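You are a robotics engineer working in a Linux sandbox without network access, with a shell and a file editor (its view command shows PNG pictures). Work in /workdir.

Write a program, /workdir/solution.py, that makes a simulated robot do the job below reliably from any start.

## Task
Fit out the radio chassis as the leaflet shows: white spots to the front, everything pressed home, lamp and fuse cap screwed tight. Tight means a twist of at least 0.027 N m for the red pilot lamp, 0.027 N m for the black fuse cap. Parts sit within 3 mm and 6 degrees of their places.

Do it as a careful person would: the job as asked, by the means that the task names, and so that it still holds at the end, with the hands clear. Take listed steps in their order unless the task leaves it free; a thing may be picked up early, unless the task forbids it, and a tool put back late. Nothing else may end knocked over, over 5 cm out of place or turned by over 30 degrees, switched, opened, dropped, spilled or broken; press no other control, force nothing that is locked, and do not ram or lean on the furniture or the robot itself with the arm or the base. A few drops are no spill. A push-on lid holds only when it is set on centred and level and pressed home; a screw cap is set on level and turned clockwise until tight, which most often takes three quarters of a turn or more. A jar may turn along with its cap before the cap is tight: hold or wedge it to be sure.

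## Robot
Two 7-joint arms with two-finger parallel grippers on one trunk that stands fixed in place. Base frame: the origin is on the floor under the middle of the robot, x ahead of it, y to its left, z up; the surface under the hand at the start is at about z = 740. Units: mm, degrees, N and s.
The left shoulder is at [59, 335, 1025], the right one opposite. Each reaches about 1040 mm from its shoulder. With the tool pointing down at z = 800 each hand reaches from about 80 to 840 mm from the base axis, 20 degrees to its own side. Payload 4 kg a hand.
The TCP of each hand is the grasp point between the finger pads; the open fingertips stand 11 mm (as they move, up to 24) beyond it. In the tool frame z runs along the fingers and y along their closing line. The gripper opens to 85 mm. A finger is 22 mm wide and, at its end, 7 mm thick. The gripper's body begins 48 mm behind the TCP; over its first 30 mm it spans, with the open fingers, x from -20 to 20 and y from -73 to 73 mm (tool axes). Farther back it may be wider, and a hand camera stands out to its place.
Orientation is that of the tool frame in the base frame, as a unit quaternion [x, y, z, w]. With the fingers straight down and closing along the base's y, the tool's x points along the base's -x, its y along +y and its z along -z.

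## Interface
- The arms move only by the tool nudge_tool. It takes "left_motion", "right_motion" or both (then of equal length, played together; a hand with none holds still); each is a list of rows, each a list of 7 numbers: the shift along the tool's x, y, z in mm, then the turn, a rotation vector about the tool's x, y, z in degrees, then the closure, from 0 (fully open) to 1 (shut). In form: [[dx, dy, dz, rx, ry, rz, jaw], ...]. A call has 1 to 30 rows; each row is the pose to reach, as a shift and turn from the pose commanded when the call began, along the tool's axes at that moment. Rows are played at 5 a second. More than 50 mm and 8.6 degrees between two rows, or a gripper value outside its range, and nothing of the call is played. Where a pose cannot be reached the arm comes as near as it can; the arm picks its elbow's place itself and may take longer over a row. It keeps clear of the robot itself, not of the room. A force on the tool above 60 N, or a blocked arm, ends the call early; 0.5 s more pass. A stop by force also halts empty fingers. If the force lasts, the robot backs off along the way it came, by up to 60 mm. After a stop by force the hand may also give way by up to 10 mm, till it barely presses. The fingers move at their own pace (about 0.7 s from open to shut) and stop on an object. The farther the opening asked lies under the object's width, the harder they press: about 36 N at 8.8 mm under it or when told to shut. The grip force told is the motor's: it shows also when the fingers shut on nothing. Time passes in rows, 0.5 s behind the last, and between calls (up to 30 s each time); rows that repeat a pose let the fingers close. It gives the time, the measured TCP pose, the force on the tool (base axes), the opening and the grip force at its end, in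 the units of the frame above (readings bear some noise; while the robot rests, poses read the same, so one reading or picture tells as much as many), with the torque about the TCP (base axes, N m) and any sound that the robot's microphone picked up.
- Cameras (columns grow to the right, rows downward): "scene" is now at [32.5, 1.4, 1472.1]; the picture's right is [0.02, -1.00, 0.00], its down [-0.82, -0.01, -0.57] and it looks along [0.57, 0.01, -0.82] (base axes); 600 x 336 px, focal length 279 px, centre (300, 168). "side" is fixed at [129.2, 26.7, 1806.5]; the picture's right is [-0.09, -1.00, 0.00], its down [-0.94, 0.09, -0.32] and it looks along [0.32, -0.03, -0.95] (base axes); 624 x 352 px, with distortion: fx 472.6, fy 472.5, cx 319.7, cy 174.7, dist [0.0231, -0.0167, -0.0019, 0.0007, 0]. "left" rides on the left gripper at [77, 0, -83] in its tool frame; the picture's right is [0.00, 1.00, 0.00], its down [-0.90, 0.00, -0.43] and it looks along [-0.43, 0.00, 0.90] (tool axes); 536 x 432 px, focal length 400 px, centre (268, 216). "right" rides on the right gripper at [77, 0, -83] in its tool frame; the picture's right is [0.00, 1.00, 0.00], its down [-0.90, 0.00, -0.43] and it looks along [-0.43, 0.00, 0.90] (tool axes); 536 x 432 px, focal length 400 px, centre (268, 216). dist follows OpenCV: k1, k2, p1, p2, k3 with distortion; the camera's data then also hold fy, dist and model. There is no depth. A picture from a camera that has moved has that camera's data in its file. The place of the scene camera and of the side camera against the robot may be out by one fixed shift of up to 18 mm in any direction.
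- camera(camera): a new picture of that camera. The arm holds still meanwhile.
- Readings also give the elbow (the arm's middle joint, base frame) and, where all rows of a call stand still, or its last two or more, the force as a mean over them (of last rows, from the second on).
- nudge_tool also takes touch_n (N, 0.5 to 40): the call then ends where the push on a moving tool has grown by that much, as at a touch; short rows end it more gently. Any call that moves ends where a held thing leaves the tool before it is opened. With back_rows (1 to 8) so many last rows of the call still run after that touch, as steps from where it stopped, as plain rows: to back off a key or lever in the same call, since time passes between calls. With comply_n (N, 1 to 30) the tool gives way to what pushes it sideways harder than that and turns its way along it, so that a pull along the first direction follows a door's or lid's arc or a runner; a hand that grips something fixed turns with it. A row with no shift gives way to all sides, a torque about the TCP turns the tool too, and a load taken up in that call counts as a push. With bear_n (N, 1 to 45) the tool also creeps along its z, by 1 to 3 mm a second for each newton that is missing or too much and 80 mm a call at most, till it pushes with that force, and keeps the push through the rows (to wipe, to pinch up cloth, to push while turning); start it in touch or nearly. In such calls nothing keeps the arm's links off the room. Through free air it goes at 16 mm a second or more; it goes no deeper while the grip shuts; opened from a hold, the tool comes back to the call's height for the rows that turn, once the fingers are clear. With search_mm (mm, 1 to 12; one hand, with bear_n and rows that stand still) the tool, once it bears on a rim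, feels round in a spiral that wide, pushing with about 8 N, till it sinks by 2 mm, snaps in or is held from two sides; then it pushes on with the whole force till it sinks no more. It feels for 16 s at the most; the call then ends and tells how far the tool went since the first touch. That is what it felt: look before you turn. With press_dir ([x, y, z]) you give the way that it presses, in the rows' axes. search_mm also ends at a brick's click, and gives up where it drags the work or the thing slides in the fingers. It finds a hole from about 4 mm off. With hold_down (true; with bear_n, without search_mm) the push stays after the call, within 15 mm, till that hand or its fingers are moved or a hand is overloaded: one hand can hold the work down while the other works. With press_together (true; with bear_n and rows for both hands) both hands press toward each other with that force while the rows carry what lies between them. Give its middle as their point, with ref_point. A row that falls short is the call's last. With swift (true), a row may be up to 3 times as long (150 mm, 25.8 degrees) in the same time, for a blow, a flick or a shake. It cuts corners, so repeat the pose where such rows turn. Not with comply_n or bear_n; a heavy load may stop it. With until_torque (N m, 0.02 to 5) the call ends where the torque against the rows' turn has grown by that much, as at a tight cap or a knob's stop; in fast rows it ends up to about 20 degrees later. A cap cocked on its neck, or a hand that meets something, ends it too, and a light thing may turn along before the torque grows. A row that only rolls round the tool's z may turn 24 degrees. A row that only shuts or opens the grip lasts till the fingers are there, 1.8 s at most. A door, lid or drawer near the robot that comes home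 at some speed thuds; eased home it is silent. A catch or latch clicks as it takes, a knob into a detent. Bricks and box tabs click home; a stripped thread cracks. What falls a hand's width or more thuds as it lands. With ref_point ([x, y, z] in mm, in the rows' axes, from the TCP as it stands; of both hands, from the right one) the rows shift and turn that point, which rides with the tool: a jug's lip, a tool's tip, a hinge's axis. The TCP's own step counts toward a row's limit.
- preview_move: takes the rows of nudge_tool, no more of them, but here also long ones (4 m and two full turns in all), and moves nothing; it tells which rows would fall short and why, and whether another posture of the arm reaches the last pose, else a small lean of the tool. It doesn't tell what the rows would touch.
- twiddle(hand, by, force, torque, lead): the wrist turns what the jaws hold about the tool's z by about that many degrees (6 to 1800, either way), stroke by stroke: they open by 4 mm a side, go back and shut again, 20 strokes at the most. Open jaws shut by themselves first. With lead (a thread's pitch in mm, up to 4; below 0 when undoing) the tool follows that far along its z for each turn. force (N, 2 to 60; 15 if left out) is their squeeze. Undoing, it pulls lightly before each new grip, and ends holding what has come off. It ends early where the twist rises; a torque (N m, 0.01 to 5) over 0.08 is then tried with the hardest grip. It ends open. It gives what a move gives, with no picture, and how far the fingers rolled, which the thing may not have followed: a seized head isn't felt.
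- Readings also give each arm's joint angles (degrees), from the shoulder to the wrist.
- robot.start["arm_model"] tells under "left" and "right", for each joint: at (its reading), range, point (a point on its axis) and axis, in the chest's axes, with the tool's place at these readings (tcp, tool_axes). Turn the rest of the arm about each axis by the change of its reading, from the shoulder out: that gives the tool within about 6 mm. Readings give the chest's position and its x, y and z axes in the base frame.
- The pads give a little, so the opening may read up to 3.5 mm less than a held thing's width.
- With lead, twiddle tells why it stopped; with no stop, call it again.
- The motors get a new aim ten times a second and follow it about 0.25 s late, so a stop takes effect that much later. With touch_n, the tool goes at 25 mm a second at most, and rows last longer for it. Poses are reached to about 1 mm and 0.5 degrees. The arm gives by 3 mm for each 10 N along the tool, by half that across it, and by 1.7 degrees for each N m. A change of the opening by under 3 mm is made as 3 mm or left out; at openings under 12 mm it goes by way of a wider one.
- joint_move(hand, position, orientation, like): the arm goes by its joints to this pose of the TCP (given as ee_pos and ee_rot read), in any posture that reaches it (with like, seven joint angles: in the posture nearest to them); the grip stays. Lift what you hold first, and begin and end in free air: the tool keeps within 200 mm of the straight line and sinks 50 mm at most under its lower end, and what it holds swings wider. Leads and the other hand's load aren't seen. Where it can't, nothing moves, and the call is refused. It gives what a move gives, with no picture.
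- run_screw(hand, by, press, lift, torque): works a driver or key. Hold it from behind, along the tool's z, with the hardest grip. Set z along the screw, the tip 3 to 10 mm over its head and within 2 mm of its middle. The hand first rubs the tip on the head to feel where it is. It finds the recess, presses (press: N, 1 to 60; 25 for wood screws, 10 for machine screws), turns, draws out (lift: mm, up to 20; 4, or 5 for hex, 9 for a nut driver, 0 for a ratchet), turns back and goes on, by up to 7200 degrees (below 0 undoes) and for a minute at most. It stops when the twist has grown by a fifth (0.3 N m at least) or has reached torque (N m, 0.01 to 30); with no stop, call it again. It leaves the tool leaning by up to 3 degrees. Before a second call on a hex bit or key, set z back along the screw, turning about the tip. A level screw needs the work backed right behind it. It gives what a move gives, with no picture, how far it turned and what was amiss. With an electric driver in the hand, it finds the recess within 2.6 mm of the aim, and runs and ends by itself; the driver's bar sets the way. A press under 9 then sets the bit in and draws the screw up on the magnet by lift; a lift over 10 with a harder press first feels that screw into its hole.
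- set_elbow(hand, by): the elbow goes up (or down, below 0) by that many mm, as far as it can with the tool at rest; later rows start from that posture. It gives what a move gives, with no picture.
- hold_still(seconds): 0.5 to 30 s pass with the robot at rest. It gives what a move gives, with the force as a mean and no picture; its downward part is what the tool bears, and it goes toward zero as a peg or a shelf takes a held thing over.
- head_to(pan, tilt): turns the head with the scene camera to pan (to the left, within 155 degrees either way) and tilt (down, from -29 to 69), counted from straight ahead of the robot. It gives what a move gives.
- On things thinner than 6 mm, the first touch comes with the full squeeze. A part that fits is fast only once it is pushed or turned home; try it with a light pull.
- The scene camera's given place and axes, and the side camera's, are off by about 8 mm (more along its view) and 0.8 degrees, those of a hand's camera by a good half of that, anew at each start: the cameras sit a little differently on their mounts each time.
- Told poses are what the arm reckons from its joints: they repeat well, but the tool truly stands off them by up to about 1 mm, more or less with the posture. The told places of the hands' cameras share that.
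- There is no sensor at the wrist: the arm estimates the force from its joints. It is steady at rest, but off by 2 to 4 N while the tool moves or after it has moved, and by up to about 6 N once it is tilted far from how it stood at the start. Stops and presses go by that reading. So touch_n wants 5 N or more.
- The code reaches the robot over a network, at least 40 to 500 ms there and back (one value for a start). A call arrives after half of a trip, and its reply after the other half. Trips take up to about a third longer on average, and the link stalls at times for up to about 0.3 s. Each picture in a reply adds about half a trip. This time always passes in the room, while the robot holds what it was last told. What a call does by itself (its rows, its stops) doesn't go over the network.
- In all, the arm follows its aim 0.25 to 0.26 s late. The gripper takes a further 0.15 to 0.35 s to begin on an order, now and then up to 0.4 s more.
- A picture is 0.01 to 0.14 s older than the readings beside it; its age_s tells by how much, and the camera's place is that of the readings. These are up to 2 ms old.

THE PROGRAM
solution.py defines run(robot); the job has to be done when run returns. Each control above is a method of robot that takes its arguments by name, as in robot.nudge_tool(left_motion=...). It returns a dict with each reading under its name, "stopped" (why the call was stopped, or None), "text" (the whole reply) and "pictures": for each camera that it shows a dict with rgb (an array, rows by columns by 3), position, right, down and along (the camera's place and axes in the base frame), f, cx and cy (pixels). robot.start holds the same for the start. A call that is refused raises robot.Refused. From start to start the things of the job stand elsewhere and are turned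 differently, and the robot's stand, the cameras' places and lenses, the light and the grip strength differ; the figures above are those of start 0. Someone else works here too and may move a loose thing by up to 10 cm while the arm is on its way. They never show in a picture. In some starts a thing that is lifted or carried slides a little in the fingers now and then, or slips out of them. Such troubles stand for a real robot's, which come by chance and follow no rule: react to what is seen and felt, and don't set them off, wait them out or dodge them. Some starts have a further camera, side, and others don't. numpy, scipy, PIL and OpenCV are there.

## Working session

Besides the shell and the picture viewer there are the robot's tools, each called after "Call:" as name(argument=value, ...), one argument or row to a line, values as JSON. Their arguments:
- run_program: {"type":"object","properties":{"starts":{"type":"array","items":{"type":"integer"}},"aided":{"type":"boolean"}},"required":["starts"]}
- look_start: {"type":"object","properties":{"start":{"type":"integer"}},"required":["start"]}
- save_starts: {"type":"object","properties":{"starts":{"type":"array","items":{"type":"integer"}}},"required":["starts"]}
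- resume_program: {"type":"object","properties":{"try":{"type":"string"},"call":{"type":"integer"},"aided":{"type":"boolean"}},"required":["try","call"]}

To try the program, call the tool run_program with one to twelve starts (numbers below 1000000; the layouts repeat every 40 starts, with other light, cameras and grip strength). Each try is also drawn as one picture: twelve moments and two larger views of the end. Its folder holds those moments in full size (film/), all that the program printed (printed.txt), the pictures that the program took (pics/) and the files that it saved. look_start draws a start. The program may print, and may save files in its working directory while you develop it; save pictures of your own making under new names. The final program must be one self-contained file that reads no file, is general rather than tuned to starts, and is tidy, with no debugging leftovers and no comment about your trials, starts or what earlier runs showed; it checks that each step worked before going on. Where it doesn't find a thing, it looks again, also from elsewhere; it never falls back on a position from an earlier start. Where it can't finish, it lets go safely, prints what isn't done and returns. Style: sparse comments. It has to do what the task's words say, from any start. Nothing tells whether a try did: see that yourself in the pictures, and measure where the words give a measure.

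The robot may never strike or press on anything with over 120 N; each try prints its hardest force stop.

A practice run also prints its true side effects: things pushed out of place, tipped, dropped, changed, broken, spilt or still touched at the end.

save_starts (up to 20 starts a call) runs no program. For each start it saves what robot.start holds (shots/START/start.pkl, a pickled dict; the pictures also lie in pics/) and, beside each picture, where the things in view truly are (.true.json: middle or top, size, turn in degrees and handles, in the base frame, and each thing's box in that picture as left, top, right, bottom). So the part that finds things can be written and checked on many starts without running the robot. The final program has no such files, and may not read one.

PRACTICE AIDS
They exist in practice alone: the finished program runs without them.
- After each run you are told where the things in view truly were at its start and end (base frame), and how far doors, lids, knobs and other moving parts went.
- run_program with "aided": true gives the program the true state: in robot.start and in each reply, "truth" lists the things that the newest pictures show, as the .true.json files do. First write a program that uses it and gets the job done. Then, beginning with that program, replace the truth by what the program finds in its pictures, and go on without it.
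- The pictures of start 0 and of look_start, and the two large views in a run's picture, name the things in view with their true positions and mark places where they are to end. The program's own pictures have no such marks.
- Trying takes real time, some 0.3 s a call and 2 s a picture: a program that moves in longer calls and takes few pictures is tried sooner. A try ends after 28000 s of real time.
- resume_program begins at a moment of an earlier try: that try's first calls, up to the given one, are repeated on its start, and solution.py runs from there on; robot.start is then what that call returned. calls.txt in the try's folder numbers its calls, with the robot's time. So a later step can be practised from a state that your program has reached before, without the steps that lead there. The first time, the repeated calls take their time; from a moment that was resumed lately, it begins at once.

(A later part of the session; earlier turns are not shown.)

View /workdir/pics/m.png

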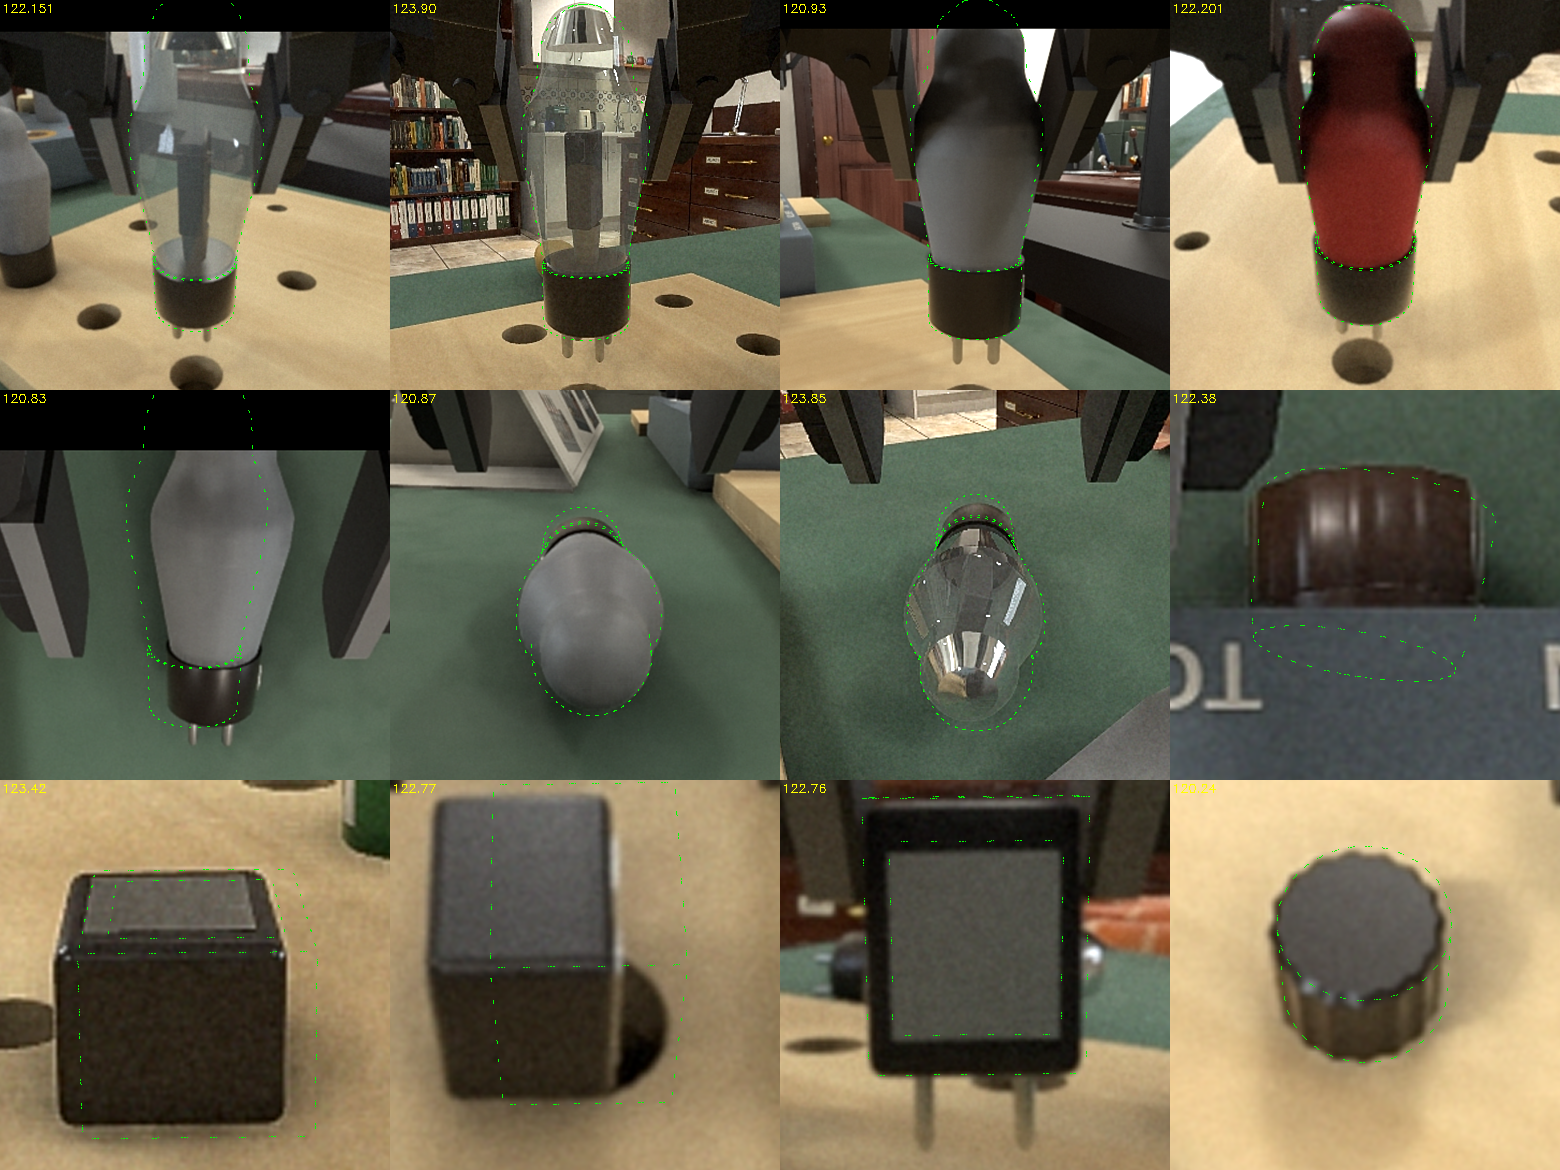

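```bash
cd /workdir && wc -l src/*.py && cat src/a_model.py src/b_arm.py
```

```text
  418 src/a_model.py
  170 src/b_arm.py
  247 src/c_view.py
  118 src/d_find.py
  178 src/e_bench.py
  190 src/f_plan.py
  236 src/g_scout.py
  261 src/h_fit.py
 1818 total
"""Fits out the valve radio chassis in the order of its leaflet.

Lengths are in mm and angles in degrees; poses are 4 x 4 matrices in the base frame.
"""
import itertools
from collections import namedtuple
from contextlib import suppress
from functools import cached_property, lru_cache

import cv2
import numpy as np
from scipy.optimize import least_squares
from scipy.spatial.transform import Rotation

TABLE = 740.0
UP = np.array([0.0, 0.0, 1.0])


class Trouble(Exception):
    """A step did not work out."""


# ---------------------------------------------------------------- geometry

def unit(v):
    v = np.asarray(v, float)
    return v / (np.linalg.norm(v, axis=-1, keepdims=True) + 1e-12)


def wrap(angle, period=360):
    return (angle + period / 2) % period - period / 2


def bearing(v):
    return np.degrees(np.arctan2(v[1], v[0]))


def shift(x=0.0, y=0.0, z=0.0):
    pose = np.eye(4)
    pose[:3, 3] = x, y, z
    return pose


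def about(i, j, angle):
    pose = np.eye(4)
    pose[i, i] = pose[j, j] = np.cos(np.radians(angle))
    pose[j, i] = np.sin(np.radians(angle))
    pose[i, j] = -pose[j, i]
    return pose


def rx(angle):
    return about(1, 2, angle)


def ry(angle):
    return about(2, 0, angle)


def rz(angle):
    return about(0, 1, angle)


def turned(vector):
    pose = np.eye(4)
    pose[:3, :3] = cv2.Rodrigues(np.radians(vector, dtype=float))[0]
    return pose


def nudged(x):
    return shift(*x[:3]) @ rx(x[3]) @ ry(x[4]) @ rz(x[5])


def inverse(pose):
    out = np.eye(4)
    out[:3, :3] = pose[:3, :3].T
    out[:3, 3] = -pose[:3, 3] @ pose[:3, :3]
    return out


def to_world(pose, points):
    return np.asarray(points) @ pose[:3, :3].T + pose[:3, 3]


def to_local(pose, points):
    return (np.asarray(points) - pose[:3, 3]) @ pose[:3, :3]


def lean(pose):
    """Angle between a pose's z axis and straight up."""
    return np.degrees(np.arccos(np.clip(pose[2, 2], -1, 1)))


def box_distance(points, low, high):
    d = np.maximum(np.asarray(low) - points, points - np.asarray(high))
    return np.linalg.norm(np.maximum(d, 0), axis=-1) + np.minimum(d.max(-1), 0)


def circle(x, y, z, radius, count=24):
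    """Points and tangents of a level circle."""
    a = np.arange(count) * 2 * np.pi / count
    return (np.c_[x + radius * np.cos(a), y + radius * np.sin(a), z + 0 * a],
            np.c_[-np.sin(a), np.cos(a), 0 * a])


# ---------------------------------------------------------------- the things of the job

class Shape:
    """A part's body, from a profile of (height, radius, material of the band above).

    z runs from the foot (the pin ends) to the top, and the white spot faces -y. grips are the
    heights at which it can be taken, the best first. stem is the radius that the pins or the
    thread take up. With a depth, the cross-section is a rectangle whose half width is the radius.
    """

    def __init__(self, profile, grips, stem=0.0, depth=None):
        self.grips, self.stem, self.depth = grips, stem, depth
        self.z, self.r = np.array([p[:2] for p in profile], float).T
        self.base, self.height, self.radius = self.z[0], self.z[-1], self.r.max()
        self.middle = (self.base + self.height) / 2
        levels, materials = [profile[0][:2]], []
        for (z0, r0, material), (z1, r1, _) in zip(profile, profile[1:]):
            steps = int(np.ceil(np.hypot(z1 - z0, r1 - r0) / 4.5))
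            levels += list(np.linspace((z0, r0), (z1, r1), steps + 1)[1:])
            materials += [material] * steps
        section = circle(0, 0, 0, 1, 32)[0]
        if depth:
            side = np.array([(1, y, 0) for y in (-1, -0.77, -0.5, -0.25, 0, 0.25, 0.5, 0.77)])
            section = np.concatenate([to_world(rz(90 * i), side) for i in range(4)]) * [1, depth / self.radius, 0]
        mesh = np.array([section * max(r, 0.01) + UP * z for z, r in levels])
        beside = np.roll(mesh, -1, 1)
        cross = np.cross(beside[1:] - mesh[:-1], mesh[1:] - beside[:-1]) / 2
        self.mesh, self.materials = mesh, np.repeat(np.array(materials)[:, None], 32, 1)
        self.centres = (mesh[:-1] + mesh[1:] + beside[:-1] + beside[1:]) / 4
        self.normals, self.areas = unit(cross), np.linalg.norm(cross, axis=-1)
        if depth:
            self.materials[abs(self.centres[..., 0]) > 0.77 * self.radius] = profile[0][2]
        pins = section * [stem, 2 if depth else stem, 0]
        self.hull = np.r_[mesh[:, ::2].reshape(-1, 3), pins[::4]]
        self.pins = np.concatenate([0.7 * pins[::4] + UP * z for z in (2, 5, 8)]) if stem else np.zeros((0, 3))

    @cached_property
    def rests(self):
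        """Ways to rest on a level at the origin, as (manner, poses, heights at which its colour may be centred)."""
        ways = [("level", rx(0)), ("level", rx(90)), ("leaning", rx(35)), ("leaning", rx(70)), ("leaning", rx(110))]
        ways += [("level", rx(180))] * int(self.height < 80) + [("sunk", rx(0))] * bool(self.stem)
        ways += [("level", rx(90) @ rz(90))] * bool(self.depth)
        rests = []
        for manner, turn in ways:
            pose, upright = turn @ shift(z=-self.middle), abs(turn[2, 2]) > 0.99
            heights = to_world(pose, self.mesh if manner == "sunk" else self.hull)[..., 2]
            spins = range(0, 360, 24) if not upright else range(0, 180, 15) if self.depth else [0]
            slides = [0] if upright else np.array([-0.3, 0, 0.3]) * (self.height - self.base)
            poses = [shift(z=-heights.min()) @ rz(spin) @ shift(y=slide) @ pose for spin in spins for slide in slides]
            rests.append((manner, np.array(poses), [-heights.min(), np.ptp(heights)][:1 + upright]))
        return rests

    def radius_at(self, z):
        return np.interp(z, self.z[1:-1], self.r[1:-1])

    def distance(self, points):
        z = points[..., 2]
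        if self.depth:
            side = np.maximum(abs(points[..., 0]) - self.radius, abs(points[..., 1]) - self.depth)
            stem = np.maximum(abs(points[..., 0]) - self.stem, abs(points[..., 1]) - 2)
        else:
            rho = np.hypot(points[..., 0], points[..., 1])
            side, stem = rho - self.radius_at(z), rho - self.stem
        body = np.maximum(side, np.maximum(self.base - z, z - self.height))
        return np.minimum(body, np.maximum(stem, np.maximum(-z, z - self.base))) if self.stem else body

    def edges(self, eye):
        """The outline, creases and colour borders that the eye sees.

        Returns points, tangents that run anticlockwise round the face beside them, and its material.
        """
        front = ((eye - self.centres) * self.normals).sum(-1) > 0
        beside = np.roll(self.mesh, -1, 1)
        corners = self.mesh[:-1], beside[:-1], beside[1:], self.mesh[1:], self.mesh[:-1]
        found = []
        for k, (by, axis) in enumerate(((1, 0), (-1, 1), (-1, 0), (1, 1))):
            crease = (self.normals * np.roll(self.normals, by, axis)).sum(-1) < 0.6
            border = self.materials != np.roll(self.materials, by, axis)
            chosen = front & (~np.roll(front, by, axis) | (by > 0) & (crease | border))
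            chosen &= np.linalg.norm(corners[k + 1] - corners[k], axis=-1) > 0.3
            inner = np.roll(front, by, axis) & ~border
            found.append((corners[k][chosen], corners[k + 1][chosen], np.where(inner, "", self.materials)[chosen]))
        a, b, materials = map(np.concatenate, zip(*found))
        points = (a + b) / 2
        rays = points[:, None] + unit(eye - points)[:, None] * np.arange(8, 70, 8)[:, None]
        free = self.distance(rays).min(1) > -0.3
        return points[free], unit(b - a)[free], materials[free]


def valve_shape(material, bulb):
    base = [(13, 0, "black"), (13, 14.5, "black"), (33, 14.5, "black"), (33, 13.8, material)]
    return Shape(base + [(z, r, material) for z, r in bulb], (bulb[1][0] + 2, 26), stem=10)


def coil_shape(material, winding):
    return Shape([(13, 0, material), (13, 14, material), (31, 14, "copper"), (31 + winding, 14, material),
                  (64, 14, material), (64, 0, None)], (48, 58, 34, 20), stem=9.5)


def knob_shape(material, radius):
    return Shape([(0, 0, material), (0, radius, material), (13, radius - 0.8, material),
                  (17, radius - 1.8, material), (18, radius / 2, material), (18, 0, None)], (13,))


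SLIM_BULB = [(42, 14.5), (64, 16.5), (70, 16.2), (78, 12.2), (86, 11.3), (91, 8.8), (94, 4.8), (95, 0)]
GREY_BULB = [(42, 15), (68, 19), (76, 18.6), (86, 14), (94, 13.2), (100, 10.2), (104, 5), (105, 0)]
CLEAR_BULB = [(42, 15), (71, 20), (79, 19.6), (90, 14.8), (100, 13.8), (107, 10.6), (111, 5.4), (112, 0)]
LAMP = Shape([(10, 0, "red"), (10, 8, "red"), (23, 8, "red"), (28, 6, "red"), (30.5, 2.8, "red"),
              (31, 0, None)], (23,), stem=4.8)
FUSE_CAP = Shape([(10, 0, "black"), (10, 9.4, "black"), (26, 9.2, "black"), (26, 0, None)], (23,), stem=4.8)
CAPACITOR = Shape([(13, 0, "orange"), (13, 15, "orange"), (72.5, 15, "orange"), (73, 12.7, "metal"),
                   (73, 0, None)], (54, 66, 38, 22), stem=9.5)
CRYSTAL = Shape([(11, 0, "black"), (11, 12, "black"), (15.5, 12, "metal"), (36.5, 12, "black"),
                 (41, 12, "black"), (41, 0, None)], (30, 38, 20), stem=7.5, depth=10)
CAN = Shape([(0, 0, "mirror"), (0, 23.5, "mirror"), (61, 23.5, "metal"), (64, 20.5, "metal"),
             (64, 0, None)], (46, 58, 30))

# The chroma of a material in shade and in gloss, and its spread in hue and in brightness.
MATERIALS = {
    "baize": ((-0.18, -0.20, 3.1), (-0.16, -0.15, 4.5), 0.035, 0.30),
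    "wood": ((0.19, -0.37, 4.0), (0.13, -0.28, 5.1), 0.028, 0.25),
    "enamel": ((-0.11, 0.02, 3.8), (-0.07, 0.04, 4.7), 0.028, 0.30),
    "paper": ((0.03, -0.09, 4.6), (0.03, -0.09, 5.3), 0.05, 0.25),
    "black": ((0.08, -0.16, 3.0), (0.06, -0.06, 3.8), 0.07, 0.25),
    "grey": ((0.04, -0.09, 4.2), (0.01, -0.03, 4.75), 0.03, 0.20),
    "metal": ((0.04, -0.08, 4.6), (0.00, -0.01, 5.6), 0.04, 0.25),
    "cream": ((0.10, -0.29, 4.95), (0.07, -0.22, 5.35), 0.02, 0.15),
    "brown": ((0.38, -0.32, 3.7), (0.24, -0.13, 4.4), 0.06, 0.30),
    "gold": ((0.27, -0.78, 4.2), (0.21, -0.54, 4.65), 0.045, 0.30),
    "yellow": ((0.23, -1.45, 4.4), (0.18, -0.85, 4.7), 0.07, 0.35),
    "copper": ((0.68, -0.90, 3.8), (0.44, -0.50, 4.5), 0.10, 0.50),
    "orange": ((0.66, -1.10, 4.15), (0.48, -0.52, 4.45), 0.08, 0.35),
    "red": ((1.25, -0.25, 4.0), (0.70, -0.10, 4.4), 0.11, 0.45),
    "green": ((-0.75, -0.52, 4.1), (-0.40, -0.35, 4.5), 0.07, 0.40),
    "blue": ((-0.45, 0.55, 4.2), (-0.22, 0.28, 4.5), 0.07, 0.45),
}


class Part:
    """kind: screw, push (no pins) or plug. socket: its place on the chassis.

    entry and home are the heights of its foot over the chassis top when it rests on the
    mouth of its socket and when it is home. period: the turn after which it looks the same.
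    """

    def __init__(self, name, shape, colour, kind, socket, entry=0.0, home=None, period=0):
        self.name, self.shape, self.colour, self.kind = name, shape, colour, kind
        self.socket, self.entry, self.period = socket, entry, period
        self.home = -shape.base if home is None else home
        self.pose = None
        self.spot_known = period != 360
        self.sure = self.fitted = False

    @property
    def centre(self):
        return to_world(self.pose, UP * self.shape.middle)

    def is_seen_at(self, pose):
        """Takes a pose from the pictures; a round part keeps its supposed turn about its axis."""
        if self.pose is not None and not self.shape.depth:
            pose = pose @ rz(bearing(self.pose[:3, 0] @ pose[:3, :3]))
            self.spot_known &= self.period != 360 or np.linalg.norm((pose - self.pose)[:3, 2:] * [40, 1]) < 8
        self.pose, self.sure = pose, True

    def distance(self, points):
        return self.shape.distance(to_local(self.pose, points))

    def hides(self, points, eye):
        toward = unit(eye - points)
        along = ((self.centre - points) * toward).sum(-1, keepdims=True)
        near = np.linalg.norm(points + along * toward - self.centre, axis=-1) < self.shape.height / 2 + 12
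        steps = np.maximum(along[near] + np.linspace(-0.6, 0.6, 31) * (self.shape.height + 10), 1.5)
        hidden = np.zeros(near.shape, bool)
        hidden[near] = (self.distance(points[near][:, None] + toward[near][:, None] * steps[..., None]) < 0.5).any(-1)
        return hidden

    def bounds(self):
        ends = to_world(self.pose, [0 * UP, self.shape.height * UP])
        return ends.min(0) - self.shape.radius, ends.max(0) + self.shape.radius


def leaflet_steps():
    def plug(name, shape, colour, socket):
        return Part(name, shape, colour, "plug", socket, period=360)

    small_knob = knob_shape("brown", 13)
    return [
        [Part("pilot lamp", LAMP, "red", "screw", (56, -68), 11, 2),
         Part("fuse cap", FUSE_CAP, "black", "screw", (138, -12), 11, 2)],
        [Part("tuning knob", knob_shape("cream", 19), "cream", "push", (-122, -68), 16, 4),
         Part("volume knob", small_knob, "brown", "push", (-60, -68), 16, 4),
         Part("tone knob", small_knob, "brown", "push", (-4, -68), 16, 4)],
        [plug("capacitor", CAPACITOR, "orange", (88, -6)),
         Part("crystal", CRYSTAL, "black", "plug", (118, -66), period=180)],
        [plug("blue coil", coil_shape("blue", 8), "blue", (22, 0)),
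         plug("yellow coil", coil_shape("yellow", 14), "yellow", (-50, 0)),
         plug("green coil", coil_shape("green", 20), "green", (-122, 0))],
        [Part(f"can over the {colour} coil", CAN, "metal", "push", (x, 0), 8, 0)
         for colour, x in (("green", -122), ("yellow", -50), ("blue", 22))],
        [plug("clear valve", valve_shape("glass", CLEAR_BULB), "black", (55, 66)),
         plug("grey valve", valve_shape("grey", GREY_BULB), "grey", (-6, 66)),
         plug("gold valve", valve_shape("gold", SLIM_BULB), "gold", (-67, 66)),
         plug("red valve", valve_shape("red", SLIM_BULB), "red", (-128, 66))],
    ]


class Blocks:
    """A solid made of boxes, each given by its lowest and highest corner."""

    def __init__(self, boxes, pose=None):
        self.boxes, self.pose = np.array(boxes, float), pose
        self.corners = np.array([list(itertools.product(*box.T)) for box in self.boxes])

    def distance(self, points):
        local = to_local(self.pose, points)
        return np.min([box_distance(local, *box) for box in self.boxes], 0)

    def bounds(self):
        corners = to_world(self.pose, self.corners)
        return corners.min((0, 1)), corners.max((0, 1))

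    def hides(self, points, eye, margin=-0.3):
        start = to_local(self.pose, eye)
        ray = np.moveaxis(to_local(self.pose, points) - start + 1e-9, -1, 0)
        hidden = np.zeros(points.shape[:-1], bool)
        for low, high in self.boxes + [[-margin], [margin]] - start:
            enter, leave = 0.0, 1.0
            for k in range(3):
                a, b = low[k] / ray[k], high[k] / ray[k]
                enter, leave = np.maximum(enter, np.minimum(a, b)), np.minimum(leave, np.maximum(a, b))
            hidden |= enter < leave
        return hidden


class Board(Blocks):
    """A box on the table, posed by the middle of its top. discs: (x, y, radius, colour) on it."""

    def __init__(self, name, half, height, colour, discs=(), blocks=()):
        super().__init__([((-half[0], -half[1], -height), (half[0], half[1], 0)), *blocks])
        self.name, self.half, self.top = name, np.array(half, float), TABLE + height
        self.colour, self.discs = colour, discs

    def covers(self, points, margin=0.0):
        return (abs(to_local(self.pose, points)[..., :2]) < self.half + margin).all(-1)

    def edges(self):
        curves = [circle(x, y, 0, r) for x, y, r, _ in self.discs]
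        corners = np.array([(1, 1, 0), (-1, 1, 0), (-1, -1, 0), (1, -1, 0)]) * [*self.half, 0]
        for a, b in zip(corners, np.roll(corners, 1, 0)):
            curves.append((np.linspace(a, b, 22)[1:-1], np.tile(unit(b - a), (20, 1))))
        points, tangents = map(np.concatenate, zip(*curves))
        return points, tangents, np.full(len(points), "")


RINGS = [(-128, 66, (135, 42, 38)), (-67, 66, (150, 115, 56)), (-6, 66, (112, 110, 108)),
         (55, 66, (170, 168, 158)), (88, -6, (170, 88, 40))]
RACK_HOLES = [(x, y, 10.3) for y in (0, 90) for x in (-90, -30, 30, 90)] + [(30, -90, 8.2)]
LEAFLET_CORNER = np.array([211, 147, 267])
WOOD, BAKELITE, BAIZE = (160, 130, 90), (80, 56, 46), (62, 82, 64)


def make_boards():
    discs = [(x, y, 21.9, colour) for x, y, colour in RINGS] + [(118, -66, 15, (62, 50, 46))]
    discs += [(x, y, 12.7, BAKELITE) for x, y, _ in RINGS] + [(x, 0, 12.7, BAKELITE) for x in (-122, -50, 22)]
    posts = [(x, -68, 4, 16) for x in (-122, -60, -4)] + [(56, -68, 8.5, 11), (138, -12, 8.5, 11)]
    fittings = [((95, 30, 0), (155, 100, 52))] + [((x - r, y - r, 0), (x + r, y + r, h)) for x, y, r, h in posts]
    return (Board("chassis", (159.5, 99.5), 54, (90, 97, 100), discs, fittings),
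            Board("rack", (125, 135), 19, WOOD, [(*hole, (50, 40, 26)) for hole in RACK_HOLES]),
            Board("tray", (125, 135), 19, WOOD))


def make_leaflet():
    """The leaflet's stand, posed by the middle of the sheet's lower edge."""
    half, depth, height = LEAFLET_CORNER
    return Blocks([((-half - 6, depth * i / 8 - 3, 0), (half + 6, depth + 45, height * (i + 1) / 8 + 4))
                   for i in range(8)])


# ---------------------------------------------------------------- the hand

def tip_length(opening):
    """How far the fingertips stand beyond the TCP."""
    return 24.3 - 57 * (1 - np.sqrt(1 - (opening / 114 - 0.1045) ** 2))


def finger_boxes(opening):
    h, e, wide = opening / 2, tip_length(opening), 61 + 0.15 * opening
    one = [(11, h, h + 7, e - 38, e), (8, h + 7, h + 13.5, e - 40, e - 6), (14, h - 1, h + 16, e - 58, e - 38),
           (14, h + 16, h + 32, e - 60, e - 43), (19, 0.6 * h, (h + 38 + wide) / 2, e - 76, e - 58),
           (20, 20, wide, -95, e - 76)]
    return [box for x, y0, y1, z0, z1 in one
            for box in (((-x, y0, z0), (x, y1, z1)), ((-x, -y1, z0), (x, -y0, z1)))]


CAMERA = (77, 0, -83)
HAND_BOXES = [((-20, -30, -100), (20, 30, -48)), ((-57, -17, -119), (-30, 17, -81)),
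              ((62, -22, -116), (100, 22, -80)), ((35, -46, -173), (81, 46, -139))]


def box_points(low, high, spacing):
    axes = [np.linspace(a, b, int(np.ceil((b - a) / spacing)) + 1) for a, b in zip(low, high)]
    points = np.stack(np.meshgrid(*axes), -1).reshape(-1, 3)
    return points[box_distance(points, low, high) > -1e-6]


@lru_cache(maxsize=None)
def hand_points(opening):
    """Points on the hand and wrist in the tool frame, and the room that each should have."""
    fingers = finger_boxes(opening)
    tips = np.concatenate([box_points(*box, 7.5) for box in fingers[:4]])
    links = np.concatenate([box_points(*box, 14) for box in fingers[4:] + HAND_BOXES])
    wrist = np.concatenate([circle(0, 0, z, 39 if z > -200 else 48, 14)[0] for z in range(-100, -370, -24)])
    return np.r_[tips, links, wrist], np.repeat([0.0, 2.5, 10.0], [len(tips), len(links), len(wrist)])


# ---------------------------------------------------------------- the arms

def tilt_and_spin(pose):
    """A tool's lean from straight down, as a level rotation vector, and its turn about the vertical."""
    axis = np.cross(pose[:3, 2], UP)
    tilt = unit(axis) * (180 - lean(pose))
    return np.r_[tilt[:2], bearing((turned(-tilt) @ pose)[:3, 0])]


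def zyz_angles(pose):
    return np.array([bearing(pose[:, 2]), lean(pose), bearing(pose[2, :2] * [-1, 1])])


def tool_pose(position, angles):
    return shift(*position) @ turned([angles[0], angles[1], 0]) @ rz(angles[2]) @ rx(180)


def between(start, goal, step=40.0, turn=0.0):
    """Poses a row apart along a straight line; the spin goes the way that is nearest to turn."""
    first, move = tilt_and_spin(start), goal[:3, 3] - start[:3, 3]
    change = tilt_and_spin(goal) - first
    change[2] = turn + wrap(change[2] - turn)
    count = max(np.linalg.norm(move) / step, (np.linalg.norm(change) + 0.4 * np.linalg.norm(change[:2])) / 8.3)
    shares = np.linspace(0, 1, int(np.ceil(count - 1e-4)) + 1)[1:]
    return [tool_pose(start[:3, 3] + share * move, first + share * change) for share in shares]


class Arm:
    def __init__(self, robot, side):
        self.robot, self.side, self.sign = robot, side, 1 if side == "left" else -1
        self.reply = robot.start
        model = robot.start["arm_model"][side]
        joints = np.array(model["point"]) + robot.start["chest position"]
        self.shoulder = joints[1]
        self.upper, self.fore = np.linalg.norm(joints[3] - joints[1]), np.linalg.norm(joints[5] - joints[3])
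        self.hand = np.linalg.norm(np.subtract(model["tcp"], model["point"][5]))
        self.flange = np.eye(4)
        self.flange[:3, :3] = self.forward(model["at"])[:3, :3].T @ np.transpose(model["tool_axes"])
        self.aim = self.pose
        self.jaw = 0.0
        self.sounds = ""
        self.load = self.grasp = None
        self.mount_error = np.zeros(6)
        self.gain = np.ones(3)

    @property
    def pose(self):
        pose = shift(*self.reply[self.side + "_ee_pos"])
        pose[:3, :3] = Rotation.from_quat(self.reply[self.side + "_ee_rot"]).as_matrix()
        return pose

    @property
    def joints(self):
        return np.array(self.reply[self.side + "_joint angles"])

    @property
    def opening(self):
        return self.reply[self.side + "_grip_width"]

    @property
    def force(self):
        return np.array(self.reply[self.side + "_force"])

    def forward(self, q):
        s = self.sign
        elbow = shift(*self.shoulder) @ rz(-s * q[0]) @ ry(q[1]) @ rz(s * q[2]) @ shift(z=self.upper)
        wrist = elbow @ ry(q[3]) @ shift(z=self.fore)
        return wrist @ rz(s * q[4]) @ ry(q[5]) @ rz(s * q[6]) @ shift(z=self.hand) @ self.flange

    def slack(self, pose):
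        """How much farther the wrist could be from the shoulder."""
        return self.upper + self.fore - 10 - np.linalg.norm(to_world(pose, -self.hand * UP) - self.shoulder)

    def posture(self, pose):
        """Joint angles for a pose, with the elbow up and room left in every joint, or None."""
        span = to_world(pose, -self.hand * UP) - self.shoulder
        d, a, b, s = np.linalg.norm(span), self.upper, self.fore, self.sign
        if self.slack(pose) < 0 or d < 275 or span[0] < 60:
            return None
        bend = np.degrees(np.arccos((d * d - a * a - b * b) / (2 * a * b)))
        pitch = np.degrees(np.arccos(span[2] / d) - np.arccos((d * d + a * a - b * b) / (2 * a * d)))
        for swivel in (0, -12, 12, -25, 25) if pitch > 12 else (0,):
            upper = turned(unit(span) * s * swivel) @ rz(bearing(span)) @ ry(pitch)
            q = zyz_angles(upper) * [-s, 1, s] if swivel else [-s * bearing(span), pitch, 0.0]
            w = zyz_angles((upper @ ry(bend)).T @ pose @ self.flange.T) * [s, 1, s]
            if abs(w[0]) < 150 and 14 < w[1] < 111 and abs(w[2]) < 164:
                return np.r_[q, bend, w]
        return None

    def effort(self, pose):
        return abs(self.posture(pose)[6] - self.joints[6])

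    def call(self, tool, **arguments):
        try:
            self.reply = getattr(self.robot, tool)(**arguments)
        except self.robot.Refused as refusal:
            raise Trouble(f"{tool} was refused: {refusal}") from None
        self.sounds += " " + str(self.reply.get("heard", ""))
        if self.load:
            self.load.pose = self.pose @ inverse(self.grasp)
            if self.opening < 9:
                self.load.sure, self.load, self.aim = False, None, self.pose
                raise Trouble("it slipped out of the fingers")
        return self.reply["stopped"]

    def play(self, poses, **options):
        """Runs through the poses; returns why it stopped early, or None."""
        for first in range(0, len(poses), 21):
            steps = inverse(self.aim) @ np.array(poses[first:first + 21])
            turns = Rotation.from_matrix(steps[:, :3, :3]).as_rotvec(degrees=True)
            rows = np.c_[steps[:, :3, 3], turns, [self.jaw] * len(steps)].round(4).tolist()
            stopped = self.call("nudge_tool", **{self.side + "_motion": rows}, **options)
            self.aim = self.pose if stopped or "bear_n" in options else poses[first + len(rows) - 1]
            if stopped:
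                return stopped
        return None

    def line(self, goal, step=35.0, **options):
        return self.play(between(self.aim, goal, step), **options)

    def trim(self, goal):
        """Takes out what the tool stands off a goal that it was sent to."""
        miss = (goal - self.pose)[:3, 3]
        if np.linalg.norm(miss[:2]) > 0.35:
            self.play([shift(*miss) @ self.aim])

    def push(self, depth, force):
        return self.line(shift(z=-depth) @ self.aim, 1.5, touch_n=force)

    def ease(self):
        """Takes the push off a tool that is held back."""
        if np.linalg.norm((self.aim - self.pose)[:3, 3]) > 2.5:
            self.line(self.pose)

    def feel_round(self, radius, force):
        self.play([self.aim] * 2, bear_n=force, search_mm=radius, press_dir=(-self.aim[2, :3]).tolist())

    def set_opening(self, opening):
        jaw = float(np.clip(1 - opening / 85, 0, 1))
        if jaw != self.jaw or abs(self.opening - opening) > 3:
            self.jaw = jaw
            self.play([self.aim])

    def route(self, goal, height):
        """Poses that lead up to the height, across and down to the goal, within the joints' ranges."""
        joints = np.linspace(self.joints, self.posture(goal), 16)
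        turn = wrap(np.diff([tilt_and_spin(self.forward(q))[2] for q in joints])).sum()
        above = [shift(z=max(height - pose[2, 3], 0)) @ pose for pose in (self.aim, goal)]
        poses = between(self.aim, above[0]) + between(*above, turn=turn) + between(above[1], goal)
        for i, pose in enumerate(poses):
            inward = unit((self.shoulder - to_world(pose, -self.hand * UP))[:2])
            poses[i] = shift(*inward * max(-1.2 * self.slack(pose), 0)) @ pose
        return poses

    def swing(self, pose):
        stopped = self.call("joint_move", hand=self.side, like=self.posture(pose).tolist(),
                            position=pose[:3, 3].tolist(),
                            orientation=Rotation.from_matrix(pose[:3, :3]).as_quat().tolist())
        self.aim = self.pose if stopped else pose
        return stopped

    def is_at(self, pose):
        miss = inverse(pose) @ self.pose
        return np.linalg.norm(miss[:3, 3]) < 4 and np.trace(miss[:3, :3]) > 2.998

    def is_twisted(self):
        """Whether the upper arm has wound so far round that straight moves would run into its limits."""
        return self.joints[1] < -10 or abs(self.joints[2]) > 80
```

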